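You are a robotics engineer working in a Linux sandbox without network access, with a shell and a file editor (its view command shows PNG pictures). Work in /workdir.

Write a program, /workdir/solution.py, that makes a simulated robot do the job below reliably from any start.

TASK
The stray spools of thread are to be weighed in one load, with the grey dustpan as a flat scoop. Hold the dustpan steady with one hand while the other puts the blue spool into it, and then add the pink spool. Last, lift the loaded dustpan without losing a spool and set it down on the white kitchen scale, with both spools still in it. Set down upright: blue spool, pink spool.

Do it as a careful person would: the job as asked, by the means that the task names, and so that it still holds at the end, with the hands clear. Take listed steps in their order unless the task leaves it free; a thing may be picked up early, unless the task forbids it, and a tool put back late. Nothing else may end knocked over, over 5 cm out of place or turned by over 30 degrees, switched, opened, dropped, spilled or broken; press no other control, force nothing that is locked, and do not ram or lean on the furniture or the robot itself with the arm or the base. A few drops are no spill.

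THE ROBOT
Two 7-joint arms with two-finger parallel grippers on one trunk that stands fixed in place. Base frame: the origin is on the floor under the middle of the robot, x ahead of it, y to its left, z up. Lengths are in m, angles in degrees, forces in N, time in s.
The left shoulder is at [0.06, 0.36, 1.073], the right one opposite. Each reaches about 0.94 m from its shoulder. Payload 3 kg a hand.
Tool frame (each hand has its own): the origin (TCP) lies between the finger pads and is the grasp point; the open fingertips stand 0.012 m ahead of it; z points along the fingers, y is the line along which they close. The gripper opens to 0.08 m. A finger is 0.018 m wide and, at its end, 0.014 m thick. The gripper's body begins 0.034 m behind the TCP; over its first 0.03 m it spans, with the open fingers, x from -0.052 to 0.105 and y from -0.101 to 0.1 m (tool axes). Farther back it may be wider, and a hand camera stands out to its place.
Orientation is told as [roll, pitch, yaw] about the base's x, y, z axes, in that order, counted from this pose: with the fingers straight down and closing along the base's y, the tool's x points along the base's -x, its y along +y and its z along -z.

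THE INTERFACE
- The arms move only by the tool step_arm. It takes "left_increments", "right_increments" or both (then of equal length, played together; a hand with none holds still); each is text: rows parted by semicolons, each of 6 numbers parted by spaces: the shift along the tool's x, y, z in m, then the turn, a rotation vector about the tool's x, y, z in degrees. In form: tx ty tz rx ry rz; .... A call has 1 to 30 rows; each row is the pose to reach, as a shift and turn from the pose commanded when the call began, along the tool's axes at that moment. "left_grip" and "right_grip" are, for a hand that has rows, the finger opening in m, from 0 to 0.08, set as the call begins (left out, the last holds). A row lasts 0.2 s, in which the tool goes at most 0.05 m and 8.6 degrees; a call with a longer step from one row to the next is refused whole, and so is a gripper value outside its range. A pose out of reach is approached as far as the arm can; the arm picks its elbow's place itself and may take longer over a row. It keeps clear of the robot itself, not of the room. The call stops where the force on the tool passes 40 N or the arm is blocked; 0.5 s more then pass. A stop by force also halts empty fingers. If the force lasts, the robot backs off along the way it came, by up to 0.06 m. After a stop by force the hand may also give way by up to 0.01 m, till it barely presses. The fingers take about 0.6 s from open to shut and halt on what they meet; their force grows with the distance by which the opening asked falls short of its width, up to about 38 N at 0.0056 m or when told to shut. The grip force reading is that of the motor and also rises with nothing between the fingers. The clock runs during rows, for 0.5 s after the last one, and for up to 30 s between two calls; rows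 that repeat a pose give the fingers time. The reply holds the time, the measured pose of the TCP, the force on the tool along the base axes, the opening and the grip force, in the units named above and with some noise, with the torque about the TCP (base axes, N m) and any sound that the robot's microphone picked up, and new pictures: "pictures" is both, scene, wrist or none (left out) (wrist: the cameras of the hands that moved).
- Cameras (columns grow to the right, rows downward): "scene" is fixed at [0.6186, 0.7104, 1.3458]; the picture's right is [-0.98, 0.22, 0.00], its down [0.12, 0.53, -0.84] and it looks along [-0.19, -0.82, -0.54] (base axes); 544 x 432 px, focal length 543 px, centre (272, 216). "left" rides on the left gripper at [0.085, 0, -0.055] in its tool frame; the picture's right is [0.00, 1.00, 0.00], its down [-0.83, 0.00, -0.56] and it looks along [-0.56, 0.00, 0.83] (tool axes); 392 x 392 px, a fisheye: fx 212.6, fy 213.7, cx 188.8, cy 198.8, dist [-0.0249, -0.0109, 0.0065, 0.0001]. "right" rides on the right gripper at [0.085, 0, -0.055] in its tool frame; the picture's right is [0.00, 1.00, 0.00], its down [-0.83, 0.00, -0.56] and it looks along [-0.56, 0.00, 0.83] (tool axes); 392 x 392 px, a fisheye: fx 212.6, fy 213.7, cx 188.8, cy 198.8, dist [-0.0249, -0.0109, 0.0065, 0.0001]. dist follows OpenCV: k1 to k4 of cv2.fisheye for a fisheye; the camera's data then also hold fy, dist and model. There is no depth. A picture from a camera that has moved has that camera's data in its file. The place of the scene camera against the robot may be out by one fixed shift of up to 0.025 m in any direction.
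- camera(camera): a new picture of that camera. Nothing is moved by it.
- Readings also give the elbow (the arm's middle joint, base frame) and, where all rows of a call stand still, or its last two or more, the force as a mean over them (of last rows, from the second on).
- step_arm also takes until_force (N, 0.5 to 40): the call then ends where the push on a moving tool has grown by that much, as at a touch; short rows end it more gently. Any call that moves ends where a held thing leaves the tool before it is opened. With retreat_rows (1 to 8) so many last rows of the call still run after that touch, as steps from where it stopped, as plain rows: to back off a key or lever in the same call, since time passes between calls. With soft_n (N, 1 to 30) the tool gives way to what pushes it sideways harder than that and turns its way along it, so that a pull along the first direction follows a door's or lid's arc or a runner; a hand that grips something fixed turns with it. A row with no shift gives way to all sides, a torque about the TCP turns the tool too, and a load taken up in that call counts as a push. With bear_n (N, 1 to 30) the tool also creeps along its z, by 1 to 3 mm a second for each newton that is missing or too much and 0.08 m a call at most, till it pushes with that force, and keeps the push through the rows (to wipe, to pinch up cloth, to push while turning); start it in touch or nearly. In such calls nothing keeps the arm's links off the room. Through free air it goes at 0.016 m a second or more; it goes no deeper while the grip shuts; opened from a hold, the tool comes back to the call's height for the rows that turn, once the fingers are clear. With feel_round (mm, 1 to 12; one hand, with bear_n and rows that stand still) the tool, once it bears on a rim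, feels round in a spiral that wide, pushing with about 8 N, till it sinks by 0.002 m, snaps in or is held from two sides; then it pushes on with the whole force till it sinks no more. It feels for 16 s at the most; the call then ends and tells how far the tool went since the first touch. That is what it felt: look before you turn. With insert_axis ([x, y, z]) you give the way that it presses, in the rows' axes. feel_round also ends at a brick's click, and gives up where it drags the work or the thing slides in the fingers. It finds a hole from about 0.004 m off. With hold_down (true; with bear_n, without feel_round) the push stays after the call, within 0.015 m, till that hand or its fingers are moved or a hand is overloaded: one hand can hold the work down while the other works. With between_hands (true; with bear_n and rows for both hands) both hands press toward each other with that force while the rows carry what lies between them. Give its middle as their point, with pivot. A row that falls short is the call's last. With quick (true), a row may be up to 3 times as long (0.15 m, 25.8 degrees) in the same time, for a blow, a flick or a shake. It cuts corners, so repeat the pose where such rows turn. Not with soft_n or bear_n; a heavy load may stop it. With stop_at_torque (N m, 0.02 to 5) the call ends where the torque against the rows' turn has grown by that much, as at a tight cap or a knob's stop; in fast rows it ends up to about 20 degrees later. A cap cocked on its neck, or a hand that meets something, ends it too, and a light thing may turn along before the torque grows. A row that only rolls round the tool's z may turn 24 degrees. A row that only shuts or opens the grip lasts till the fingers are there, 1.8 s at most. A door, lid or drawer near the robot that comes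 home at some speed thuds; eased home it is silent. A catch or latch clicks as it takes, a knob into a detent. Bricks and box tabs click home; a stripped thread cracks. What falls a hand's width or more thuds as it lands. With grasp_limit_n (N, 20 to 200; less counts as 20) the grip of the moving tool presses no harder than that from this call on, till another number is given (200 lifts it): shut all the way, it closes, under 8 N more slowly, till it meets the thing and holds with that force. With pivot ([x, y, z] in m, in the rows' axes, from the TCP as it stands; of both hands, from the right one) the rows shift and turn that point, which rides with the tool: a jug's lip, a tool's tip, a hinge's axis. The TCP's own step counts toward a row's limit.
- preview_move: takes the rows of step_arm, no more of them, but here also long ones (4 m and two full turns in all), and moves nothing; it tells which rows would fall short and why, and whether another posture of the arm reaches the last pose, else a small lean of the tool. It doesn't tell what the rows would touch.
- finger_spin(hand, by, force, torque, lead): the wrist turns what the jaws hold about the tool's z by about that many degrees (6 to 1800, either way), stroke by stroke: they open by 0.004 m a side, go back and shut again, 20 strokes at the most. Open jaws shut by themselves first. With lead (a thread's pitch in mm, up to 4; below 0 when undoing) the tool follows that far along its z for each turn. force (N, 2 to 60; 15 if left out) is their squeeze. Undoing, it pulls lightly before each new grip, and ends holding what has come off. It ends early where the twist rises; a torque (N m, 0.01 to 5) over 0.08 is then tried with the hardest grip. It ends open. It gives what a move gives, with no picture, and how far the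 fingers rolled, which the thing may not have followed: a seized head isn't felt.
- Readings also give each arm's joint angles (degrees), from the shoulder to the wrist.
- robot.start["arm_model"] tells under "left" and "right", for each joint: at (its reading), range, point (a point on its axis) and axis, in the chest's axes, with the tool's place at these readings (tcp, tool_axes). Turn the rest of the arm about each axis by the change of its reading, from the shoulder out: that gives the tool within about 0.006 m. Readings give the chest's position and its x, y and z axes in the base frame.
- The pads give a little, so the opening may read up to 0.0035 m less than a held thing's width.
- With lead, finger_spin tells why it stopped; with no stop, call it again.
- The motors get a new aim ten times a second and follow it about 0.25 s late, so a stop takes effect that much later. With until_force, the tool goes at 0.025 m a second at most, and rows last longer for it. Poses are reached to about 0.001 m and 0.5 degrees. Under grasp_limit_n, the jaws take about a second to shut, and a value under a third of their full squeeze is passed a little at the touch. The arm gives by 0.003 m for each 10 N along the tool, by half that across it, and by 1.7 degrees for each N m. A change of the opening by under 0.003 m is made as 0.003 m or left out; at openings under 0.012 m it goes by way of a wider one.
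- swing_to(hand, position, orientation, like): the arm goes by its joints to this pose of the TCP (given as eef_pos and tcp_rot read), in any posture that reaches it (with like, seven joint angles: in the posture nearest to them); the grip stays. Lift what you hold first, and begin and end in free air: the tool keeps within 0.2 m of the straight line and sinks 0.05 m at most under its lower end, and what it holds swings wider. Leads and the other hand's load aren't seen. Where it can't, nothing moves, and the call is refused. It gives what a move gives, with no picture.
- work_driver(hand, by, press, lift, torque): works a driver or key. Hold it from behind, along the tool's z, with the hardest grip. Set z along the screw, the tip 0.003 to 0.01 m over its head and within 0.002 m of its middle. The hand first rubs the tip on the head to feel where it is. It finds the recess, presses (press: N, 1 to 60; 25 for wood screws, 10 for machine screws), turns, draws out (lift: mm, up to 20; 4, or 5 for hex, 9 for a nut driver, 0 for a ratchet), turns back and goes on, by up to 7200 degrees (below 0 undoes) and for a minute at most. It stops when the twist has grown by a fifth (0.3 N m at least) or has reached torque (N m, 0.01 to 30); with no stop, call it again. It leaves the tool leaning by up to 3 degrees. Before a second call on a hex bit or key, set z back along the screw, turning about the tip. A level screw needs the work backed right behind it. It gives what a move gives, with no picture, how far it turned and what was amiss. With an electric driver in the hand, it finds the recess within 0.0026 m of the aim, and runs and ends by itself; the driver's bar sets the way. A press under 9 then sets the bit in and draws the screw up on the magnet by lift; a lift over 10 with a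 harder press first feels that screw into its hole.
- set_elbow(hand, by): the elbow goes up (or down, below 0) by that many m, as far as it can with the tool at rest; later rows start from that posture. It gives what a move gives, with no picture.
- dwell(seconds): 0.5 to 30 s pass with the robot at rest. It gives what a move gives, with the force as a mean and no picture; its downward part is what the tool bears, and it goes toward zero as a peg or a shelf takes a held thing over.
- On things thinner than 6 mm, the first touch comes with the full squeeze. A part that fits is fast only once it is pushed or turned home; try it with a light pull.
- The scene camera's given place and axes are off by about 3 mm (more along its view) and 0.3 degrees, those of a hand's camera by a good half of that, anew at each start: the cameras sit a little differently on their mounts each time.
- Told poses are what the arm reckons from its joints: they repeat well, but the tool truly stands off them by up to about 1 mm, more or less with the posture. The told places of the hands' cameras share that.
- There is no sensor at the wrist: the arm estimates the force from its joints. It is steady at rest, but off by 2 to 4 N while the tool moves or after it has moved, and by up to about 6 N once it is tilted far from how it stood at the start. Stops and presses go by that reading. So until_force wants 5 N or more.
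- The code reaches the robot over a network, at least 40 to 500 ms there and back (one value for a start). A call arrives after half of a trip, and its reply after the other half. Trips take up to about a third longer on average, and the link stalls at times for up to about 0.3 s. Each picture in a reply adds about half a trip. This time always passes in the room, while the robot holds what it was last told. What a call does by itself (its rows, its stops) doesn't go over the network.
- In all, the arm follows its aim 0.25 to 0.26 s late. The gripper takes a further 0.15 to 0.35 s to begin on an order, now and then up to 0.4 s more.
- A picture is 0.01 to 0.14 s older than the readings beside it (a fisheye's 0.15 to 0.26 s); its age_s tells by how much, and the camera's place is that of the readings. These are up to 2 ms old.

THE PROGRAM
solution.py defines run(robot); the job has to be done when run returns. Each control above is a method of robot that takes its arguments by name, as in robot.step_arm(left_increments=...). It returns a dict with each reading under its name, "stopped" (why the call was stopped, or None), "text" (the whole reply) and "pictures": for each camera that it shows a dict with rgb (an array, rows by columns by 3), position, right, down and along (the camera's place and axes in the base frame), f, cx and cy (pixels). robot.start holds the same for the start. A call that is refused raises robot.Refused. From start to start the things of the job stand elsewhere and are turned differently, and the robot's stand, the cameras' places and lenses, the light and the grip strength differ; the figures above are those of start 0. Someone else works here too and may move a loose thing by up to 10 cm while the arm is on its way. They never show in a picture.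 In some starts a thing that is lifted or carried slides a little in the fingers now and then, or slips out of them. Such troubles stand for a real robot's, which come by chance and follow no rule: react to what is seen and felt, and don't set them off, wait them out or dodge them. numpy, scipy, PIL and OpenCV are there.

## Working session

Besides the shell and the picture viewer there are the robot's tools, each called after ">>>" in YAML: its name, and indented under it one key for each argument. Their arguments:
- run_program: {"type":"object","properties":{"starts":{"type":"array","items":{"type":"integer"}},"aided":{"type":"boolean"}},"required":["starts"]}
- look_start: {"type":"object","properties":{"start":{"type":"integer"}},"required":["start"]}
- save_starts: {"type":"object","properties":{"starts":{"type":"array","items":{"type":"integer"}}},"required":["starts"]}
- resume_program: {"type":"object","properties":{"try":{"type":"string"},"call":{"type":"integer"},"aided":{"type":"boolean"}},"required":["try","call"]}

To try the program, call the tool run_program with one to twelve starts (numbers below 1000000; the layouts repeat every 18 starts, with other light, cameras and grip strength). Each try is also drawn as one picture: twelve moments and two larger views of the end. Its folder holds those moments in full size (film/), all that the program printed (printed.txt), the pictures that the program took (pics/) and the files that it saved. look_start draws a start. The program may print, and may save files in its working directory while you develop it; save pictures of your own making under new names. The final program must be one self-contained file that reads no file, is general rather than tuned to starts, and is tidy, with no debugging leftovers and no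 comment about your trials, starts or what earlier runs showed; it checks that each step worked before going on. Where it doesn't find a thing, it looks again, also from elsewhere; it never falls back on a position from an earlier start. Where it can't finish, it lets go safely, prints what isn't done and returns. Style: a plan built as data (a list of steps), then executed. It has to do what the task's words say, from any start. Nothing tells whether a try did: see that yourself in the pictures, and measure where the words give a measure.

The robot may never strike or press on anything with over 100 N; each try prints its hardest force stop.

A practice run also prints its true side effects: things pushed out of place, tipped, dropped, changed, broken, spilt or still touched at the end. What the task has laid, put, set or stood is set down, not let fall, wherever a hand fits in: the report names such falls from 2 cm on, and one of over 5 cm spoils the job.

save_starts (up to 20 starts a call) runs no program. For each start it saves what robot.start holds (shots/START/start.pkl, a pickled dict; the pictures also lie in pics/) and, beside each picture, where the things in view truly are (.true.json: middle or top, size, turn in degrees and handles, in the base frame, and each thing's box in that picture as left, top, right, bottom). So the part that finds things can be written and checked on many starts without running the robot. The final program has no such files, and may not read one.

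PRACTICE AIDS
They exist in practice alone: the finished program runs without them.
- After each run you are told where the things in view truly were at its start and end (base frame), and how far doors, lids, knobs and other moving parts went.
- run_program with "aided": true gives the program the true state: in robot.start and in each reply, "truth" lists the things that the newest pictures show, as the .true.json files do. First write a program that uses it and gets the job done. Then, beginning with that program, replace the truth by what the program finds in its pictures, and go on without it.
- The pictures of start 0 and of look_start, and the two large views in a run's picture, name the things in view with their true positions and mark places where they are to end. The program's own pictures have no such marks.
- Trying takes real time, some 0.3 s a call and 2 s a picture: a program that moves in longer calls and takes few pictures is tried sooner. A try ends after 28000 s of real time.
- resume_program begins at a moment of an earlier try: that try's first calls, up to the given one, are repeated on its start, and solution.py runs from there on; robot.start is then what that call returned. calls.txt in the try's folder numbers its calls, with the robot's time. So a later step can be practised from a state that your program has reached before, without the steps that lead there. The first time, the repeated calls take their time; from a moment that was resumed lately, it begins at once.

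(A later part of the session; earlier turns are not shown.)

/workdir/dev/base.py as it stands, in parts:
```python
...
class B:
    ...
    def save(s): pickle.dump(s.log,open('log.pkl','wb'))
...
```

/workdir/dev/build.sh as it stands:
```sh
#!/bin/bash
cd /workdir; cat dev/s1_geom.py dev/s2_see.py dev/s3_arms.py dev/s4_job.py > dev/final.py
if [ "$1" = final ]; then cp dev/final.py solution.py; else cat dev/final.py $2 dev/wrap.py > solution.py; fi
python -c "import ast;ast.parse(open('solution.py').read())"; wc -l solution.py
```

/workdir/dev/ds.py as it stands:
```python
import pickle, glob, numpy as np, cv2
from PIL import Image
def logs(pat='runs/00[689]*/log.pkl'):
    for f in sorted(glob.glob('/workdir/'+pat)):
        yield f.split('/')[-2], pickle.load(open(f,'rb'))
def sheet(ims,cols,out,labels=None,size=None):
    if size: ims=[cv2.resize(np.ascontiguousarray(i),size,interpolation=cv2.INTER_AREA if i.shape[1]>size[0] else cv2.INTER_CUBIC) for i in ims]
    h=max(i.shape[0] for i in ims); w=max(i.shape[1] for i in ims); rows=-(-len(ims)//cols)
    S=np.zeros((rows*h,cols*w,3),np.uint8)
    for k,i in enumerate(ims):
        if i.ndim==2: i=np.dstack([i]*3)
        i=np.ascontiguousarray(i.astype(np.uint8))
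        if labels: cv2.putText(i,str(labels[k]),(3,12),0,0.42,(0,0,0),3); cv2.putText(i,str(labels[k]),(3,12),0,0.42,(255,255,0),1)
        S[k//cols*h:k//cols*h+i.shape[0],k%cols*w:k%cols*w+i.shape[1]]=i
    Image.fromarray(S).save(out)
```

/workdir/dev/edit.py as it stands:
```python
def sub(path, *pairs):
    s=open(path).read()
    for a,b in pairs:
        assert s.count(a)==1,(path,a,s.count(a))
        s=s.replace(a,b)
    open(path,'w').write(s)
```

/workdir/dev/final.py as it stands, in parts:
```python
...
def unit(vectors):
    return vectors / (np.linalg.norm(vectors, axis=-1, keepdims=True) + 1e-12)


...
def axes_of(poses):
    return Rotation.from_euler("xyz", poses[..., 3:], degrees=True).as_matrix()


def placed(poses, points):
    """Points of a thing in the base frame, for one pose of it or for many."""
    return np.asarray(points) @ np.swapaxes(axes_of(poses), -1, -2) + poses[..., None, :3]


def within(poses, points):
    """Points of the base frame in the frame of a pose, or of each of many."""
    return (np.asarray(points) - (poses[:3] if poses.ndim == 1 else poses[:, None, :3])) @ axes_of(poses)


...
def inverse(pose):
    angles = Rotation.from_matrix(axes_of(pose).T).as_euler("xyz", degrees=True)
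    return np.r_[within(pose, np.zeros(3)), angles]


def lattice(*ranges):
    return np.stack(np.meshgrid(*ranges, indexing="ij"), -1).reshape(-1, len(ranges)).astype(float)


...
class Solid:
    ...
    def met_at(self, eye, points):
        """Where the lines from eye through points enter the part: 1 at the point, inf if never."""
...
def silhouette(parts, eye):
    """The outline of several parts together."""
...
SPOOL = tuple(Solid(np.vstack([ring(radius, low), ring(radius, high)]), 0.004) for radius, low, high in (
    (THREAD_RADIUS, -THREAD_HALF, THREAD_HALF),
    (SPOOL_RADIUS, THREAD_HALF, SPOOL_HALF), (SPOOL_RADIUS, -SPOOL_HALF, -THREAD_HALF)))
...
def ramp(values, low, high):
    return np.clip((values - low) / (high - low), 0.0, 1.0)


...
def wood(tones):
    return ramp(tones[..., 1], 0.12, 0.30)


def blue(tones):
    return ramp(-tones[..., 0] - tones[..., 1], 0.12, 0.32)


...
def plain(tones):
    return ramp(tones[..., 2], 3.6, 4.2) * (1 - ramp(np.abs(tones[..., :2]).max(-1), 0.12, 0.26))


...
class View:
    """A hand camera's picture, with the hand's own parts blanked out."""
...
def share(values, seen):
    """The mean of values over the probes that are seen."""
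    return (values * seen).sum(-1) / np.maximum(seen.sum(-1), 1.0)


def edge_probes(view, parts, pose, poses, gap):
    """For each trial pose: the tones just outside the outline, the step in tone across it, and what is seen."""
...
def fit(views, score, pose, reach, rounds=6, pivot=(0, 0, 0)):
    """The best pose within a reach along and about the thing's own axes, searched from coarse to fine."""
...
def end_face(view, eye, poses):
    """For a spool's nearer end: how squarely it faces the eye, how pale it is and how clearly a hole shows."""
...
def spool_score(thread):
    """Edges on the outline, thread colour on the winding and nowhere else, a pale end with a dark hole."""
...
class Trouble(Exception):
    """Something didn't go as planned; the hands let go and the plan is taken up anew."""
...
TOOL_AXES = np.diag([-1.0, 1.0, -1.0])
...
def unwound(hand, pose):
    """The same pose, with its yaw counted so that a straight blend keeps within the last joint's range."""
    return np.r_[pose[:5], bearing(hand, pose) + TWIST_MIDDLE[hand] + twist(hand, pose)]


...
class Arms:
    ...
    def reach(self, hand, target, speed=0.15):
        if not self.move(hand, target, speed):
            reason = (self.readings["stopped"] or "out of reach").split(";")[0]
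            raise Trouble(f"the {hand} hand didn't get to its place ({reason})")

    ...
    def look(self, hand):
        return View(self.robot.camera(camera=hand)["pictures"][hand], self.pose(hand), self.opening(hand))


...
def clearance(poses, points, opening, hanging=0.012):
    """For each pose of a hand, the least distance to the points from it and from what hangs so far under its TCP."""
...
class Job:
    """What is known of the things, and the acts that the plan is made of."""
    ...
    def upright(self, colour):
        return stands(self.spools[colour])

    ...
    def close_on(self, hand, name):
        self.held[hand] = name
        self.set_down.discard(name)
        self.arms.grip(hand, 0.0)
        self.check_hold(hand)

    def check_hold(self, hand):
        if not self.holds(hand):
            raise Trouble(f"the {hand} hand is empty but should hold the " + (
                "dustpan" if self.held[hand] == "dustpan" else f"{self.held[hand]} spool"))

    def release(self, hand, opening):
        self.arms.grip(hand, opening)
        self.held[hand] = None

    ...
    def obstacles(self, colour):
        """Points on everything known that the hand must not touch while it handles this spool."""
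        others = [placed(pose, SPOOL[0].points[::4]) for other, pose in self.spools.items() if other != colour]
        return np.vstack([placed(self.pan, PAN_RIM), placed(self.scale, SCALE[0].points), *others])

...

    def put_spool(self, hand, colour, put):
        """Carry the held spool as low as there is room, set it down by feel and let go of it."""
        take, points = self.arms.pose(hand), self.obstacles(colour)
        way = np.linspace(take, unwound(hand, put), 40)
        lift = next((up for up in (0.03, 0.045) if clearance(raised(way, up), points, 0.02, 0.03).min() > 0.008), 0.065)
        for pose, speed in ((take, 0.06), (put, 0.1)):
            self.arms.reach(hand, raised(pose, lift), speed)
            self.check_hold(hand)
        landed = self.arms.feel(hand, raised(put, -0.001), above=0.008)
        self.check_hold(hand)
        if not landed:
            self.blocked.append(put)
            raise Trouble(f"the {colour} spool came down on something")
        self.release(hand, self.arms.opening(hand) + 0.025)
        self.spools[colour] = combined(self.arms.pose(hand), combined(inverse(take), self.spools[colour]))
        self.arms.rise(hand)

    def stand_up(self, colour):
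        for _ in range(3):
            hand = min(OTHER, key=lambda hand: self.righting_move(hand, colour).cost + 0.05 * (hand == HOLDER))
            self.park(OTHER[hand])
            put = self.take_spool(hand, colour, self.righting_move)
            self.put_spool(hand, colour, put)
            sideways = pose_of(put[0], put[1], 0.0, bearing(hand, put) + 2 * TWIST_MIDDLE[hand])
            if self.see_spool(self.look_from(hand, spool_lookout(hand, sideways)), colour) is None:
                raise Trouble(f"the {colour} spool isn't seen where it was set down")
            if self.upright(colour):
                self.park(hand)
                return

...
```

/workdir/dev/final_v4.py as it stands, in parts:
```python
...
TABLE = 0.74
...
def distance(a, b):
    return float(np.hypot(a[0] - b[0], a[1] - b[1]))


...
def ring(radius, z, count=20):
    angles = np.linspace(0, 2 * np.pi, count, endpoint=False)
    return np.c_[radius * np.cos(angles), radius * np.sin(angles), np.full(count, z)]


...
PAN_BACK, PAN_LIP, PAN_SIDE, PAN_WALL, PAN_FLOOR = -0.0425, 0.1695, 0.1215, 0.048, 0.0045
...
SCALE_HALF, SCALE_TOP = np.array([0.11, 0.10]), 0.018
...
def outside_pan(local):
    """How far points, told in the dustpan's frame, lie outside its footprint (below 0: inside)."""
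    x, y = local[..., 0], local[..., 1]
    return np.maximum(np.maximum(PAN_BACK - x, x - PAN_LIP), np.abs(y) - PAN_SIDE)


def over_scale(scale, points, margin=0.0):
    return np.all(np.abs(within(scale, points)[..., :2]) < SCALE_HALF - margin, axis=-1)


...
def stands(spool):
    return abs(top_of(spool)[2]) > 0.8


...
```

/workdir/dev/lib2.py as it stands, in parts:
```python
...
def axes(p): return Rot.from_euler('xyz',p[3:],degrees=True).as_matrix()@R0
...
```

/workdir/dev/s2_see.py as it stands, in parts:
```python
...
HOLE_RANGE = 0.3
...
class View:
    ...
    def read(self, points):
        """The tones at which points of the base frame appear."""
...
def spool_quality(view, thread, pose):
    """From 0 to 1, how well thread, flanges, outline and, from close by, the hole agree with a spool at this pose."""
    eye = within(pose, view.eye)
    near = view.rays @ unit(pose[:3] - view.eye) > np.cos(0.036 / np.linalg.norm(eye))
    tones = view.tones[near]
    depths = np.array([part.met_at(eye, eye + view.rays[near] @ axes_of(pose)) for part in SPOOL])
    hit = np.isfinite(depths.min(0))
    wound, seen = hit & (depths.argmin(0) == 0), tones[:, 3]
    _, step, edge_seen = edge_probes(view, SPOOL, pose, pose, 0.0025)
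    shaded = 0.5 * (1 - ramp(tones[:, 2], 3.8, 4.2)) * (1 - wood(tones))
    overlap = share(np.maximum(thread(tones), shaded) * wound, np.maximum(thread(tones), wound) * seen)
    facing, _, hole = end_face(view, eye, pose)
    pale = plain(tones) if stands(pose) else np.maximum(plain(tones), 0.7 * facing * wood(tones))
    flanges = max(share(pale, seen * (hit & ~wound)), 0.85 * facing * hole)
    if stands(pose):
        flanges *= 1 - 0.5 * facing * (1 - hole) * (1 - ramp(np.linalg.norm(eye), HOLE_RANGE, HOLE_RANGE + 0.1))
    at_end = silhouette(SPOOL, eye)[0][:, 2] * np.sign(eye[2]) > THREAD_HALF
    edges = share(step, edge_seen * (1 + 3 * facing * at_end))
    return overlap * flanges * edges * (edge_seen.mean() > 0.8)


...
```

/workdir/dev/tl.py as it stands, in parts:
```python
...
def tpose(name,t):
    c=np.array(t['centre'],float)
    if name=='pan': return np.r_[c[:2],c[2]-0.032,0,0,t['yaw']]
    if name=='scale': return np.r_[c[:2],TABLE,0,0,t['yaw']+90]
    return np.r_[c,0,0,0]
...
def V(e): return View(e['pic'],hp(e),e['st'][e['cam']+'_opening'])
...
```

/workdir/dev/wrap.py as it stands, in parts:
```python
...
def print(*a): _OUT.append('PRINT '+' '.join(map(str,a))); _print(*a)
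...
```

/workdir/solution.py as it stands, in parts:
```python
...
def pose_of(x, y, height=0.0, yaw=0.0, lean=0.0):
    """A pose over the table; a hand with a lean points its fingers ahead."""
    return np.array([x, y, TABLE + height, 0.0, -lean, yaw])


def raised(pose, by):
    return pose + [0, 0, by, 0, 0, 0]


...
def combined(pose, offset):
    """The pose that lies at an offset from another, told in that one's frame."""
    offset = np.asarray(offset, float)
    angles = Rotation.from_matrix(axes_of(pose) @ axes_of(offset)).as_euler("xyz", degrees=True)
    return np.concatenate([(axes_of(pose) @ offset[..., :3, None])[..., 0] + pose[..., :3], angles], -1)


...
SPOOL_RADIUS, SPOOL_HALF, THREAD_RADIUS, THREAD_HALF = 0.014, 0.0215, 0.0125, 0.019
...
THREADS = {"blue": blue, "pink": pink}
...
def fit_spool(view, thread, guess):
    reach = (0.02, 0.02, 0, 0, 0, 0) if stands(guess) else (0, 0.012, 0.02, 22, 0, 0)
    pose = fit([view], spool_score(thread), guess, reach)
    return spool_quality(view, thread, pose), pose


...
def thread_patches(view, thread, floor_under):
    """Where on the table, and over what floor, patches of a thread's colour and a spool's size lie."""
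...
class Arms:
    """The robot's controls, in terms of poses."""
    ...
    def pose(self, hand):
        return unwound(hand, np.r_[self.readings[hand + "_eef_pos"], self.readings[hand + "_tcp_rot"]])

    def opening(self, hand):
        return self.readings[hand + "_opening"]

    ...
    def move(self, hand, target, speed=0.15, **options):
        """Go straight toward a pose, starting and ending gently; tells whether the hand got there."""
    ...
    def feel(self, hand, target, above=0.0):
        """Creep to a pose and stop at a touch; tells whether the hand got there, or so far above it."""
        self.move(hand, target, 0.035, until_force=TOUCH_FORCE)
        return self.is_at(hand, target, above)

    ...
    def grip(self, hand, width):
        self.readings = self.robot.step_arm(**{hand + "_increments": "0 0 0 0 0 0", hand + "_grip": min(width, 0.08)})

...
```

```bash
cd /workdir; cat > dev/e7.py <<'E'


def _sp(robot):
    r=robot.camera(camera='right'); tr=r.get('truth'); tr=tr['things'] if isinstance(tr,dict) else tr
    t=min((t for t in tr if 'spool' in t['name']),key=lambda t:abs(t['centre'][1]-.07)); return np.array(t['centre']),t['tilt']

def run(robot):
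    arms=Arms(robot); H='right'; p=arms.pose(H); floor=0.7440
    c,_=_sp(robot)
    for new in (0,1):
      for side,dz in ((0.004,0.0),(0.004,0.001),(0.0,0.0),(0.004,0.002)):
        g=combined(np.r_[c[:2],floor+0.0300,0,0,p[5]],[side,0,0,0,0,0])
        arms.grip(H,0.05); arms.move(H,raised(g,0.04),0.08); arms.feel(H,g); arms.grip(H,0.0); op=arms.opening(H)
        arms.move(H,raised(g,0.015),0.05); arms.move(H,raised(g,dz),0.035)
        if new:
            arms.grip(H,op+0.005); arms.feel(H,raised(g,-0.007))
        arms.grip(H,op+0.025); arms.move(H,raised(g,0.05),0.1)
        d,tilt=_sp(robot)
        print(new,side,dz,op,'moved',(d-c).round(3),tilt,'HANGS' if d[2]>0.78 else '')
        if d[2]>0.78:
            arms.grip(H,0.0); arms.feel(H,raised(g,-0.002)); o=arms.opening(H); arms.grip(H,o+0.005); arms.feel(H,raised(g,-0.007)); arms.grip(H,o+0.025); arms.move(H,raised(g,0.05),0.1)
            d,tilt=_sp(robot); print('   regrip',o,d,tilt)
        if tilt>20 or d[2]>0.78: return
        c=d
E
cat dev/final_v4.py dev/e7.py > solution.py
```

```text
(no output)
```

>>> resume_program:
  try: "030_start72"
  call: 67
  aided: true

```text
start 72: the program ran to its end; ended at 256 s after 81 calls; force stops 0; side effects: dustpan is still touched; picture: runs/033_start72/film.png
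truly, at the start (base frame, m): dustpan middle [0.461, 0.139, 0.772], turned -101.0 degrees; thread spool middle [0.522, -0.195, 0.761], turned -81.0 degrees; dustpan top [0.454, 0.102, 0.745], turned -101.0 degrees; thread spool middle [0.508, -0.309, 0.761], turned -24.0 degrees; kitchen scale pan top [0.763, -0.22, 0.758], turned -90.0 degrees; flat poly bag middle [0.822, 0.08, 0.742], its own corners [[0.636, 0.204, 0.744], [0.645, -0.055, 0.747], [1.018, -0.043, 0.74], [1.009, 0.217, 0.741]], 100% lying open; kitchen scale tare button middle [0.663, -0.285, 0.759], slid to -0.0 (shut 0.0, open 0.002); lint roller middle [0.722, 0.473, 0.763], turned -69.0 degrees; kitchen scale middle [0.745, -0.22, 0.749], turned -90.0 degrees
truly, at the end (base frame, m): dustpan middle [0.454, 0.14, 0.772], turned -101.0 degrees; thread spool middle [0.486, 0.061, 0.766], turned -74.0 degrees; dustpan top [0.447, 0.103, 0.745], turned -101.0 degrees; thread spool middle [0.508, -0.309, 0.761], turned -24.0 degrees; kitchen scale pan top [0.763, -0.22, 0.758], turned -90.0 degrees; lint roller middle [0.722, 0.473, 0.763], turned -69.0 degrees; flat poly bag middle [0.822, 0.08, 0.742], its own corners [[0.636, 0.204, 0.744], [0.645, -0.055, 0.747], [1.018, -0.043, 0.74], [1.009, 0.217, 0.741]], 100% lying open; sticky roll middle [0.802, 0.503, 0.763], turned to -0.0 degrees (shut 0.0, open 360.0); kitchen scale middle [0.745, -0.22, 0.749], turned -90.0 degrees; kitchen scale tare button middle [0.663, -0.285, 0.759], slid to -0.0 (shut 0.0, open 0.002)
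truly, parts that move: kitchen scale tare button slides from 0 (shut) to 2 (open) mm: -0 at the start, -0 to -0 on the way, -0 at the end; sticky roll turns from 0 (shut) to 360 (open) degrees: -0 at the start, -0 to -0 on the way, -0 at the end
0 0.004 0.0 0.0168 moved [ 0.001 -0.001  0.   ] 0 
0 0.004 0.001 0.0168 moved [ 0.001 -0.001  0.   ] 0 
0 0.0 0.0 0.0168 moved [ 0.    -0.002  0.   ] 0 
0 0.004 0.002 0.0168 moved [-0.004  0.     0.001] 0 
1 0.004 0.0 0.0168 moved [0.001 0.    0.   ] 0 
1 0.004 0.001 0.0165 moved [0.003 0.    0.   ] 0 
1 0.0 0.0 0.0165 moved [ 0.    -0.001  0.   ] 0 
1 0.004 0.002 0.0165 moved [0.001 0.    0.   ] 0
```

```bash
cd /workdir; cat > dev/t21.py <<'E'
import sys,json; sys.path.insert(0,'dev')
from final import *
from PIL import Image
def load(path,opening,hand='right',blank=True):
    pic=json.load(open(path+'.json')); pic['rgb']=np.array(Image.open(path+'.png').convert('RGB'))
    ax=np.array([pic['right'],pic['down'],pic['along']])
    R=ax.T@np.array([[0,1,0],[-.83,0,-.56],[-.56,0,.83]])
    u,_,vt=np.linalg.svd(R); R=u@vt
    tcp=np.array(pic['position'])-R@[.085,0,-.055]
    pose=np.r_[tcp,Rotation.from_matrix(R@TOOL_AXES).as_euler('xyz',degrees=True)]
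    v=View(pic,pose,opening); v.rgb=pic['rgb']
    return v,pose
def px(v,P):
    l=(np.atleast_2d(P)-v.eye)@v.axes.T; r=np.hypot(l[:,0],l[:,1])+1e-9; a=np.arctan2(r,l[:,2])
    return l[:,:2]*(a*np.polyval(v.lens,a**2)/r)[:,None]*v.focal+v.centre
if __name__=='__main__':
    ims=[]
    for n,op in (('087',.0417),('099',.056)):
        v,h=load('runs/026_start72/pics/%s_right'%n,op); v.tones[...,3]=1
        p=combined(h,[0,-op/2+.009,-.009,0,0,0])
        for _ in range(2): p=fit([v],spool_score(blue),p,(.006,.006,.006,12,12,0),8)
        print(h.round(3),combined(inverse(h),p).round(4))
        im=cv2.resize(v.rgb,None,fx=4,fy=4,interpolation=cv2.INTER_CUBIC)
        for q in px(v,placed(p,silhouette(SPOOL,within(p,v.eye))[0])): cv2.circle(im,tuple(((q+.5)*4).astype(int)),2,(255,255,0),-1)
        ims.append(im[760:1400,500:1200])
    Image.fromarray(np.hstack(ims)).save('tmp/a.png')
E
python dev/t21.py
```

```text
[ 4.300e-01  9.000e-03  9.210e-01 -2.700e-01 -8.500e-02  7.894e+01] [ 3.7000e-03  8.4000e-03 -1.5400e-02 -6.7637e+00  3.4846e+00  2.4620e-01]
[ 0.421 -0.18   1.081 -0.024 -0.196  0.069] [ 7.00000e-04 -2.54000e-02 -1.42000e-02  1.93353e+01  1.71844e+01
  5.71510e+00]
```

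View /workdir/tmp/a.png

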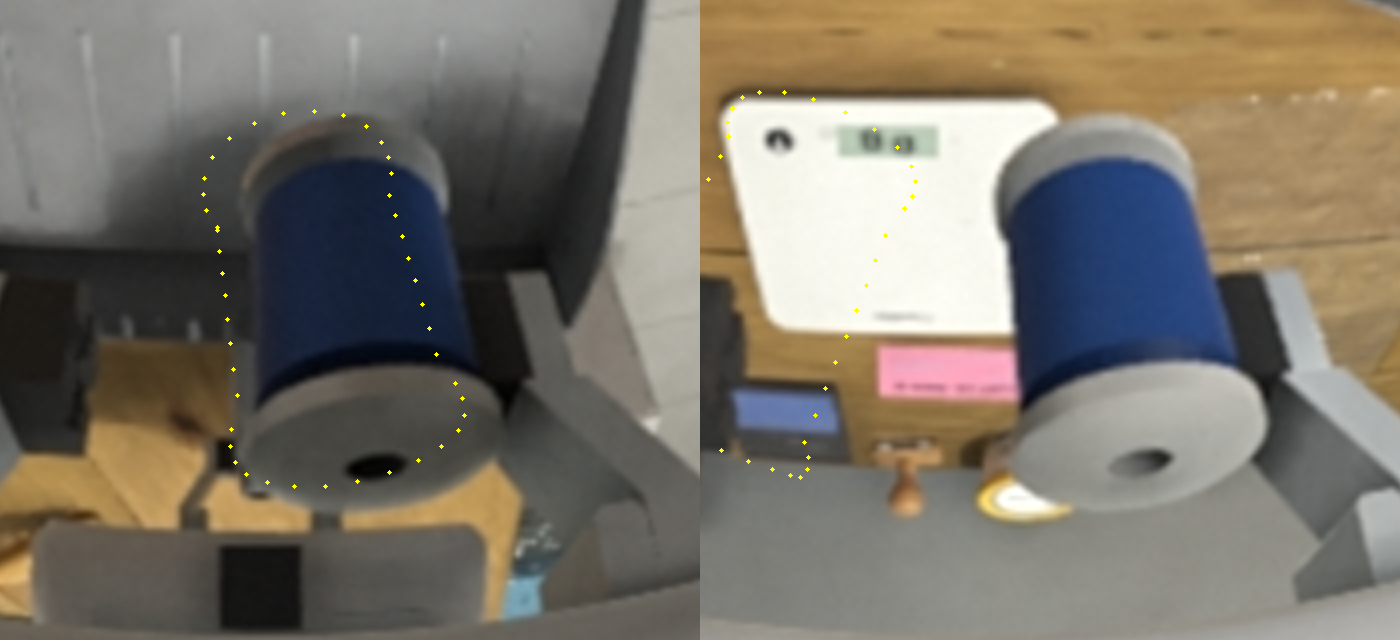

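```bash
cd /workdir; sed -i 's/((0.004,0.0),(0.004,0.001),(0.0,0.0),(0.004,0.002))/((0.004,0.003),(0.004,0.005),(0.004,0.002),(0.003,0.004),(0.0,0.003))/; s/floor+0.0300/floor+0.0305/; s/raised(g,-0.007)/raised(g,-0.0075)/g' dev/e7.py; cat dev/final_v4.py dev/e7.py > solution.py
```

```text
(no output)
```

>>> resume_program:
  try: "030_start72"
  call: 67
  aided: true

```text
start 72: the program ran to its end; ended at 287 s after 101 calls; force stops 0; side effects: dustpan is still touched; picture: runs/034_start72/film.png
truly, at the start (base frame, m): dustpan middle [0.461, 0.139, 0.772], turned -101.0 degrees; thread spool middle [0.522, -0.195, 0.761], turned -81.0 degrees; dustpan top [0.454, 0.102, 0.745], turned -101.0 degrees; thread spool middle [0.508, -0.309, 0.761], turned -24.0 degrees; kitchen scale pan top [0.763, -0.22, 0.758], turned -90.0 degrees; flat poly bag middle [0.822, 0.08, 0.742], its own corners [[0.636, 0.204, 0.744], [0.645, -0.055, 0.747], [1.018, -0.043, 0.74], [1.009, 0.217, 0.741]], 100% lying open; kitchen scale tare button middle [0.663, -0.285, 0.759], slid to -0.0 (shut 0.0, open 0.002); lint roller middle [0.722, 0.473, 0.763], turned -69.0 degrees; kitchen scale middle [0.745, -0.22, 0.749], turned -90.0 degrees
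truly, at the end (base frame, m): dustpan middle [0.454, 0.14, 0.772], turned -101.0 degrees; thread spool middle [0.5, 0.072, 0.765], turned -57.0 degrees; dustpan top [0.447, 0.103, 0.745], turned -101.0 degrees; thread spool middle [0.508, -0.309, 0.761], turned -24.0 degrees; kitchen scale pan top [0.763, -0.22, 0.758], turned -90.0 degrees; lint roller middle [0.722, 0.473, 0.763], turned -69.0 degrees; flat poly bag middle [0.822, 0.08, 0.742], its own corners [[0.636, 0.204, 0.744], [0.645, -0.055, 0.747], [1.018, -0.043, 0.74], [1.009, 0.217, 0.741]], 100% lying open; kitchen scale middle [0.745, -0.22, 0.749], turned -90.0 degrees; sticky roll middle [0.802, 0.503, 0.763], turned to -0.0 degrees (shut 0.0, open 360.0); kitchen scale tare button middle [0.663, -0.285, 0.759], slid to -0.0 (shut 0.0, open 0.002)
truly, parts that move: kitchen scale tare button slides from 0 (shut) to 2 (open) mm: -0 at the start, -0 to -0 on the way, -0 at the end; sticky roll turns from 0 (shut) to 360 (open) degrees: -0 at the start, -0 to -0 on the way, -0 at the end
0 0.004 0.003 0.0168 moved [-0.015  0.003  0.   ] 0 
0 0.004 0.005 0.0168 moved [ 0.022 -0.001  0.   ] 0 
0 0.004 0.002 0.0165 moved [0.001 0.    0.   ] 0 
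0 0.003 0.004 0.0168 moved [0.006 0.    0.   ] 0 
0 0.0 0.003 0.0168 moved [ 0.006 -0.001  0.   ] 0 
1 0.004 0.003 0.0165 moved [-0.001  0.001  0.   ] 0 
1 0.004 0.005 0.0165 moved [0.    0.001 0.   ] 0 
1 0.004 0.002 0.0165 moved [-0.001  0.001  0.   ] 0 
1 0.003 0.004 0.0165 moved [0.    0.002 0.   ] 0 
1 0.0 0.003 0.0165 moved [-0.001  0.     0.   ] 0
```

```bash
cd /workdir; cp dev/final_v4.py solution.py; cat > dev/t22.py <<'E'
import sys; sys.path.insert(0,'dev')
from t21 import *
def report(path,op,colour,floor=0.0):
    v,h=load(path,op); th=THREADS[colour]; print(path[5:],h.round(3))
    for x,y,f in thread_patches(v,th,lambda p:floor):
        fits=[fit_spool(v,th,pose_of(x,y,f+SPOOL_HALF))]+[fit_spool(v,th,pose_of(x,y,f+SPOOL_RADIUS,yaw,89.9)) for yaw in range(0,180,30)]
        print('   patch',round(x,3),round(y,3),[round(float(q),2) for q,_ in fits],fits[0][1][:2].round(3))
if __name__=='__main__':
    for a in sys.argv[3:]: report(a,float(sys.argv[1]),sys.argv[2])
E
P=runs/026_start72/pics; python dev/t22.py .056 blue $P/022_right $P/025_right $P/031_right $P/033_right $P/052_right; P=runs/026_start73/pics;  ls $P/*.png | xargs -n1 basename | head -24 | tr '\n' ' '; python dev/t22.py .056 blue $(ls $P/*_right.png | sed -n 2,7p | sed 's/.png//')
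```

```text
026_start72/pics/022_right [ 0.483 -0.241  0.901 -0.125 -0.302 50.27 ]
   patch 0.517 -0.199 [0.55, 0.06, 0.05, 0.06, 0.06, 0.12, 0.03] [ 0.524 -0.191]
026_start72/pics/025_right [ 5.2500e-01 -1.9200e-01  8.1700e-01 -3.3000e-02 -1.6300e-01  4.9754e+01]
   patch 0.492 -0.114 [0.0, 0.0, 0.0, 0.0, 0.0, 0.0, 0.0] [ 0.5   -0.101]
026_start72/pics/031_right [ 0.487 -0.237  0.901 -0.076 -0.194 49.856]
   patch 0.495 -0.114 [0.0, 0.12, 0.2, 0.24, 0.3, 0.31, 0.07] [ 0.499 -0.106]
026_start72/pics/033_right [ 0.486 -0.237  1.031  0.159 -0.405 49.866]
   patch 0.495 -0.116 [0.33, 0.06, 0.04, 0.11, 0.11, 0.11, 0.05] [ 0.499 -0.108]
026_start72/pics/052_right [ 0.421 -0.18   1.081 -0.089 -0.242  0.063]
   patch 0.49 -0.112 [0.36, 0.05, 0.06, 0.06, 0.03, 0.02, 0.05] [ 0.499 -0.109]
000_left.png 000_right.png 000_scene.png 002_left.png 005_right.png 009_left.png 011_left.png 014_left.png 020_right.png 024_right.png 026_right.png 029_right.png 041_left.png 044_right.png 048_left.png 050_left.png 053_left.png 058_right.png 062_right.png 065_right.png 068_right.png 080_right.png 084_right.png 086_right.png 026_start73/pics/005_right [ 0.419 -0.18   1.081  0.063 -0.288  0.113]
   patch 0.438 -0.175 [0.29, 0.01, 0.01, 0.01, 0.01, 0.01, 0.01] [ 0.45  -0.177]
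026_start73/pics/020_right [ 0.385  0.191  0.921 -0.126 -0.178 91.223]
026_start73/pics/024_right [ 4.1400e-01 -2.3200e-01  9.0100e-01 -1.1000e-02 -6.6000e-02  5.0141e+01]
   patch 0.443 -0.184 [0.61, 0.07, 0.07, 0.16, 0.18, 0.17, 0.05] [ 0.449 -0.177]
026_start73/pics/026_right [ 0.448 -0.176  0.817  0.073 -0.463 59.93 ]
   patch 0.408 -0.136 [0.0, 0.08, 0.16, 0.35, 0.33, 0.33, 0.22] [ 0.408 -0.125]
026_start73/pics/029_right [ 0.448 -0.176  0.817  0.07  -0.463 59.93 ]
   patch 0.408 -0.136 [0.0, 0.08, 0.16, 0.42, 0.34, 0.34, 0.0] [ 0.408 -0.126]
026_start73/pics/044_right [ 0.419 -0.179  1.081 -0.081 -0.302  0.285]xargs: basename: terminated by signal 13
```

```bash
cd /workdir; cat > dev/t23.py <<'E'
import sys; sys.path.insert(0,'dev')
from t21 import *
def parts(view,thread,pose):
    eye = within(pose, view.eye)
    near = view.rays @ unit(pose[:3] - view.eye) > np.cos(0.036 / np.linalg.norm(eye))
    tones = view.tones[near]
    depths = np.array([part.met_at(eye, eye + view.rays[near] @ axes_of(pose)) for part in SPOOL])
    hit = np.isfinite(depths.min(0))
    wound, seen = hit & (depths.argmin(0) == 0), tones[:, 3]
    _, step, edge_seen = edge_probes(view, SPOOL, pose, pose, 0.0025)
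    shaded = 0.5 * (1 - ramp(tones[:, 2], 3.8, 4.2)) * (1 - wood(tones))
    overlap = share(np.maximum(thread(tones), shaded) * wound, np.maximum(thread(tones), wound) * seen)
    facing, _, hole = end_face(view, eye, pose)
    fl=share(plain(tones), seen * (hit & ~wound))
    return dict(overlap=overlap,fl=fl,facing=facing,hole=hole,edges=share(step,edge_seen),seen=edge_seen.mean(),dist=np.linalg.norm(eye))
ims=[]
for path,op in (('runs/026_start72/pics/033_right',.056),('runs/026_start72/pics/052_right',.056),('runs/026_start73/pics/005_right',.08),('runs/026_start73/pics/026_right',.056),('runs/026_start72/pics/031_right',.056)):
    v,h=load(path,op)
    for x,y,f in thread_patches(v,blue,lambda p:0.0):
        q,p=fit_spool(v,blue,pose_of(x,y,SPOOL_HALF)); print(round(q,2),{k:round(float(a),2) for k,a in parts(v,blue,p).items()})
        c=px(v,p[:3])[0].astype(int); r=int(9/np.linalg.norm(p[:3]-v.eye)); k=300/(2*r)
        rgb=(v.rgb*(0.6+0.4*v.tones[...,3:])).astype(np.uint8)
        im=cv2.resize(np.pad(rgb,((99,99),(99,99),(0,0)))[c[1]-r+99:c[1]+r+99,c[0]-r+99:c[0]+r+99],(300,300),interpolation=cv2.INTER_CUBIC)
        for u in px(v,placed(p,silhouette(SPOOL,within(p,v.eye))[0])): cv2.circle(im,tuple(((u-c+r+.5)*k).astype(int)),1,(255,255,0),-1)
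        ims.append(im)
Image.fromarray(np.hstack(ims)).save('tmp/a.png')
E
python dev/t23.py
```

```text
0.33 {'overlap': 0.36, 'fl': 0.98, 'facing': 1.0, 'hole': 1.0, 'edges': 0.94, 'seen': 1.0, 'dist': 0.38}
0.36 {'overlap': 0.38, 'fl': 0.98, 'facing': 1.0, 'hole': 0.69, 'edges': 0.96, 'seen': 1.0, 'dist': 0.41}
0.29 {'overlap': 0.3, 'fl': 0.98, 'facing': 1.0, 'hole': 1.0, 'edges': 0.97, 'seen': 1.0, 'dist': 0.39}
0.0 {'overlap': 0.79, 'fl': 0.89, 'facing': 1.0, 'hole': 0.0, 'edges': 0.99, 'seen': 0.71, 'dist': 0.17}
0.0 {'overlap': 0.58, 'fl': 0.88, 'facing': 1.0, 'hole': 0.0, 'edges': 0.95, 'seen': 0.76, 'dist': 0.28}
```

View /workdir/tmp/a.png

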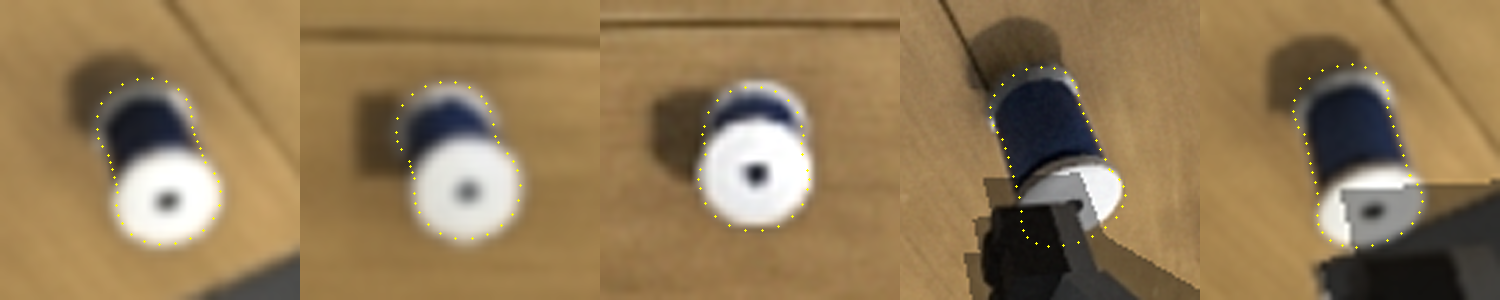

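```bash
cd /workdir; cat dev/tl.py dev/t13.py dev/edit.py; nproc; ls runs/*/log.pkl | cut -d/ -f2 | cut -d_ -f1 | sort | uniq -c | tr '\n' ' '
```

```text
import time,sys
exec(open('/workdir/dev/s1_geom.py').read()+open('/workdir/dev/s2_see.py').read())
from ds import *
import cam
def tpose(name,t):
    c=np.array(t['centre'],float)
    if name=='pan': return np.r_[c[:2],c[2]-0.032,0,0,t['yaw']]
    if name=='scale': return np.r_[c[:2],TABLE,0,0,t['yaw']+90]
    return np.r_[c,0,0,0]
M=dict(pan=PAN,scale=SCALE,blue=SPOOL,pink=SPOOL)
def draw(pic,items,k=2,view=None):
    im=pic['rgb'].copy()
    if view is not None: im[view.tones[...,3]<.5,0]=150
    im=cv2.resize(im,None,fx=k,fy=k,interpolation=cv2.INTER_CUBIC)
    for n,p,*col in items:
        if p is None: continue
        pts,_=silhouette(M[n],within(p,pic['position']))
        for u,v in cam.project(pic,placed(p,pts)):
            cv2.circle(im,(int(round((u+.5)*k-.5)),int(round((v+.5)*k-.5))),1,col[0] if col else (0,255,0),-1)
    return im
def hp(e): h=e['cam']; return np.array(list(e['st'][h+'_eef_pos'])+list(e['st'][h+'_tcp_rot']))
def V(e): return View(e['pic'],hp(e),e['st'][e['cam']+'_opening'])
def err(p,t): return 'NONE' if p is None else '%5.1f %5.1f %4.1f'%(*(1000*(p-t)[:2]),wrap(p[5]-t[5]))
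# all spool fits (upright and lying) of logged looks -> tmp/fits.pkl
import sys; sys.path.insert(0,'dev')
from tl import *
from multiprocessing import Pool
def job(f):
    out=[]
    for i,e in enumerate(pickle.load(open(f,'rb'))):
        if 'sag' in e['tag'] or 'grip_to_lift' in e['tag'] or 'straddle' in e['tag']: continue
        K=e['known']
        if not all(k in K for k in('pan','scale','blue','pink')): continue
        v=V(e); pan=tpose('pan',K['pan']); sc=tpose('scale',K['scale'])
        def floor(p):
            if outside_pan(within(pan,p))<0: return pan[2]-TABLE+PAN_FLOOR
            return SCALE_TOP if over_scale(sc,p) else 0.
        for col,th in THREADS.items():
            for x,y,fl in thread_patches(v,th,floor):
                fits=[fit_spool(v,th,pose_of(x,y,fl+SPOOL_HALF))]+[fit_spool(v,th,pose_of(x,y,fl+SPOOL_RADIUS,yaw,89.9)) for yaw in range(0,180,30)]
                out.append(dict(f=f,i=i,col=col,fits=fits,d=distance((x,y),K[col]['centre']),tilt=K[col]['tilt'],tag=e['tag'],truth=K[col],dist=np.linalg.norm(v.eye-[x,y,.76])))
    return out
fs=sorted(sum([glob.glob('runs/%s*/log.pkl'%r) for r in sys.argv[2:]],[]))
cv2.setNumThreads(1)
with Pool() as P: R=sum(P.map(job,fs,1),[])
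pickle.dump(R,open(sys.argv[1],'wb')); print(len(R))
def sub(path, *pairs):
    s=open(path).read()
    for a,b in pairs:
        assert s.count(a)==1,(path,a,s.count(a))
        s=s.replace(a,b)
    open(path,'w').write(s)
2
      1 002       1 003       1 006       4 008       8 009       2 010       2 011       1 013       6 014      12 016      12 017       1 018       8 019       8 020       8 021       8 022       6 023       6 024      12 025 
```

```bash
cd /workdir; python - <<'E'
import sys; sys.path.insert(0,'dev')
from edit import sub
sub('dev/s2_see.py',
("""    if stands(pose):
        flanges *= 1 - 0.5 * facing * (1 - hole) * (1 - ramp(np.linalg.norm(eye), HOLE_RANGE, HOLE_RANGE + 0.1))
""","""    if stands(pose) and view.read(placed(pose, ring(0.0012, SPOOL_HALF, 4)))[:, 3].all():
        flanges *= 1 - 0.5 * facing * (1 - hole) * (1 - ramp(np.linalg.norm(eye), HOLE_RANGE, HOLE_RANGE + 0.1))
"""),
("return overlap * flanges * edges * (edge_seen.mean() > 0.8)","return overlap * flanges * edges * ramp(edge_seen.mean(), 0.5, 0.8)"))
E
cat > dev/t24.py <<'E'
# old (final_v4) against new spool quality on logged looks with truth
import sys; sys.path.insert(0,'dev')
from tl import *
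import final_v4 as old
from multiprocessing import Pool
def job(f):
    out=[]
    for i,e in enumerate(pickle.load(open(f,'rb'))):
        if 'sag' in e['tag'] or 'grip_to_lift' in e['tag'] or 'straddle' in e['tag']: continue
        K=e['known']
        if not all(k in K for k in('pan','scale','blue','pink')): continue
        v=V(e); pan=tpose('pan',K['pan']); sc=tpose('scale',K['scale'])
        def floor(p):
            if outside_pan(within(pan,p))<0: return pan[2]-TABLE+PAN_FLOOR
            return SCALE_TOP if over_scale(sc,p) else 0.
        for col,th in THREADS.items():
            for x,y,fl in thread_patches(v,th,floor):
                ps=[pose_of(x,y,fl+SPOOL_HALF)]+[pose_of(x,y,fl+SPOOL_RADIUS,yaw,89.9) for yaw in range(0,180,30)]
                if min(edge_probes(v,SPOOL,p,p,.0025)[2].mean() for p in ps)>0.97: continue
                fits=[fit_spool(v,th,p) for p in ps]
                def pick(qs):
                    k=0 if qs[0]>=.55 else int(np.argmax(qs))
                    if qs[k]<=.34: return 'none',qs[k]
                    p=fits[k][1]; d=distance(p,K[col]['centre'])
                    return ('false' if d>.03 else 'posture' if stands(p)!=(K[col]['tilt']<30 or K[col]['tilt']>150) else 'ok'),qs[k]
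                out.append((f.split('/')[1],i,col,pick([old.spool_quality(v,th,p) for _,p in fits]),pick([q for q,_ in fits]),e['tag'][-40:]))
    return out
fs=sorted(sum([glob.glob('runs/%s*/log.pkl'%r) for r in sys.argv[1:]],[]))
cv2.setNumThreads(1)
with Pool() as P: R=sum(P.map(job,fs,1),[])
from collections import Counter
print(Counter((r[3][0],r[4][0]) for r in R))
for r in R:
    if r[4][0] in('false','posture') or r[3][0] in('false','posture'): print(r[:3],r[3][0],round(float(r[3][1]),2),r[4][0],round(float(r[4][1]),2),r[5])
E
time timeout 560 python dev/t24.py 025 024 023 022 017
```

```text
Counter({('none', 'none'): 294, ('ok', 'ok'): 81, ('none', 'ok'): 21, ('posture', 'posture'): 4})
('022_start14', 42, 'blue') posture 0.44 posture 0.44 survey/look_from/look
('022_start14', 53, 'blue') posture 0.43 posture 0.43 survey/look_from/look
('022_start14', 64, 'blue') posture 0.39 posture 0.39 survey/look_from/look
('022_start14', 75, 'blue') posture 0.4 posture 0.4 survey/look_from/look
real	2m8.794s
user	4m7.787s
sys	0m4.268s
```

```bash
cd /workdir; python - <<'E'
import sys; sys.path.insert(0,'dev')
from edit import sub
open('dev/s2_see.py','a').write('''

def hangs_on_finger(view, colour, hand_pose, opening):
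    """Whether thread shows right against either pad, as it does where a spool is caught there by its flange."""
    patch = lattice([0], opening / 2 - np.linspace(0.003, 0.01, 4), np.linspace(-0.018, -0.004, 5))
    tones = view.read(placed(hand_pose, [patch, patch * [1, -1, 1]]))
    return THREADS[colour](tones).mean(-1).max() > 0.7
''')
s=open('dev/s4_job.py').read()
a=s.index('    def put_spool('); b=s.index('    def stand_up(')
s=s[:a]+'''    def lower_spool(self, hand, colour, put):
        """Set the held spool down by feel and let go of it."""
        landed = self.arms.feel(hand, raised(put, -0.001), above=0.008)
        self.check_hold(hand)
        if not landed:
            self.blocked.append(put)
            raise Trouble(f"the {colour} spool came down on something")
        width = self.arms.opening(hand)
        # A spool that has slid down has its flange on the pads, so they must go down before they go apart.
        if self.upright(colour) and self.arms.pose(hand)[2] > put[2] + 0.002:
            self.release(hand, width + 0.005)
            self.arms.feel(hand, put)
        self.release(hand, width + 0.025)

    def put_spool(self, hand, colour, put):
        """Carry the held spool as low as there is room, set it down and see that it has left the hand."""
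        take, points = self.arms.pose(hand), self.obstacles(colour)
        way = np.linspace(take, unwound(hand, put), 40)
        lift = next((up for up in (0.03, 0.045) if clearance(raised(way, up), points, 0.02, 0.03).min() > 0.008), 0.065)
        for pose, speed in ((take, 0.06), (put, 0.1)):
            self.arms.reach(hand, raised(pose, lift), speed)
            self.check_hold(hand)
        for _ in range(3):
            self.lower_spool(hand, colour, put)
            left_at = combined(self.arms.pose(hand), combined(inverse(take), self.spools[colour]))
            self.arms.move(hand, raised(put, 0.05), 0.1)
            if not hangs_on_finger(self.arms.look(hand), colour, self.arms.pose(hand), self.arms.opening(hand)):
                self.spools[colour] = left_at
                return
            self.close_on(hand, colour)
        raise Trouble(f"the {colour} spool doesn't come off the fingers")

'''+s[b:]
open('dev/s4_job.py','w').write(s)
E
dev/build.sh dev; cat > dev/t25.py <<'E'
import sys,glob; sys.path.insert(0,'dev')
from t21 import *
for f in sorted(glob.glob('runs/026_start72/pics/*_right.png'))[10:34]:
    n=int(f.split('/')[-1][:3]); op=.0417 if n==87 else .056
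    v,h=load(f[:-4],op)
    patch = lattice([0], op / 2 - np.linspace(0.003, 0.01, 4), np.linspace(-0.018, -0.004, 5))
    print(n,blue(v.read(placed(h,[patch,patch*[1,-1,1]]))).mean(-1).round(2),hangs_on_finger(v,'blue',h,op),end=' | ')
E
python dev/t25.py; awk 'length>120' dev/final.py; cat dev/drop2.py
```

```text
1291 solution.py
52 [0. 0.] False | 66 [0. 0.] False | 70 [0. 0.] False | 72 [0. 0.] False | 75 [0. 0.] False | 87 [1. 0.] True | 99 [1. 0.] True | 103 [1. 0.] True | 106 [1. 0.] True | 108 [1. 0.] True | 113 [1. 0.] True | 116 [1. 0.] True | 124 [1. 0.] True | 133 [1. 0.] True | 137 [1. 0.] True | 139 [1. 0.] True | 141 [1. 0.] True | 147 [1. 0.] True | 149 [1. 0.] True | 157 [1. 0.] True | 166 [1. 0.] True | 169 [1. 0.] True | 171 [1. 0.] True | 174 [1. 0.] True | 

# ---- dev only: topples a spool inside the pan, or lets the pan go on its way, to practise the recovery
_DROP={}
def _plan(self):
    if not _DROP:
        rng=np.random.default_rng(int(self.arms.robot.start['pictures']['scene']['rgb'].sum())%100000)
        _DROP.update(kind=KIND,colour=rng.choice(['blue','pink']),u=rng.uniform(.02,.1),v=rng.uniform(-.07,.07),yaw=rng.uniform(-50,50),s=rng.choice([1,-1]),at=rng.uniform(.25,1),done=False)
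    return _DROP
_load=Job.load
def _load2(self,colour):
    D=_plan(self)
    if D['kind']!='spool' or D['done'] or colour!=D['colour']: return _load(self,colour)
    D['done']=True
    def mv(h,c):
        m=self.loading_move(h,c); sp=self.spools[c]
        takes=lattice(*np.c_[raised(sp,.002)[:3]],[0],[28*D['s']],range(0,360,20))
        _,take=self.easiest(h,c,takes,WIDE,.0001*abs(twist(LOADER,takes)-twist(LOADER,m.put)))
        puts=combined(self.pan,[(D['u']+du,v,.036,0,-25*D['s'],180+y) for du in(0,.02,.04,.06) for v in(D['v'],D['v']/2,-D['v'],-.05) for y in(D['yaw'],D['yaw']/2,0)])
        return SpoolMove(0,take,WIDE,self.easiest(h,c,puts,NARROW,.0005*np.arange(len(puts)))[1])
    put=self.take_spool(LOADER,colour,mv)
    self.arms.reach(LOADER,raised(self.arms.pose(LOADER),.07)); self.arms.move(LOADER,raised(put,.06)); self.arms.feel(LOADER,put)
    self.arms.grip(LOADER,.042); self.held[LOADER]=None
    raise Trouble('practice topple '+colour)
_i=[k for k,s in enumerate(PLAN) if s.act is _load]
PLAN=tuple(s._replace(act=_load2) if s.act is _load else s for s in PLAN)
_carry=Job.carry
def _carry2(self,hand,pose,speed):
    D=_plan(self); r=_carry(self,hand,pose,speed)
    if D['kind']=='pan' and not D['done'] and self.loaded():
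        D.setdefault('d0',distance(self.pan,self.scale))
        if distance(self.pan,self.scale)-.08<(1-D['at'])*(D['d0']-.08):
            D['done']=True; print('practice pan drop at',self.pan.round(2).tolist()); self.arms.grip(hand,.045); self.arms.grip(hand,0); self.check_hold(hand)
    return r
Job.carry=_carry2
```

```bash
cd /workdir; cat > dev/hang.py <<'E'

# ---- dev only: grips standing spools right under the flange, and leaves the pink one hanging once
_lm=Job.loading_move
def _lm2(self,h,c):
    m=_lm(self,h,c); return m._replace(take=raised(m.take,0.0062))
Job.loading_move=_lm2
_ls=Job.lower_spool; _HUNG=[]
def _ls2(self,h,c,put):
    if c=='pink' and self.upright(c) and not _HUNG:
        _HUNG.append(1); self.arms.move(h,raised(put,0.009),0.035); self.release(h,self.arms.opening(h)+0.005); print('practice hang'); return
    return _ls(self,h,c,put)
Job.lower_spool=_ls2
E
(echo; echo "KIND='spool'"; cat dev/drop2.py dev/hang.py) > tmp/hook.py; dev/build.sh dev tmp/hook.py
```

```text
1340 solution.py
```

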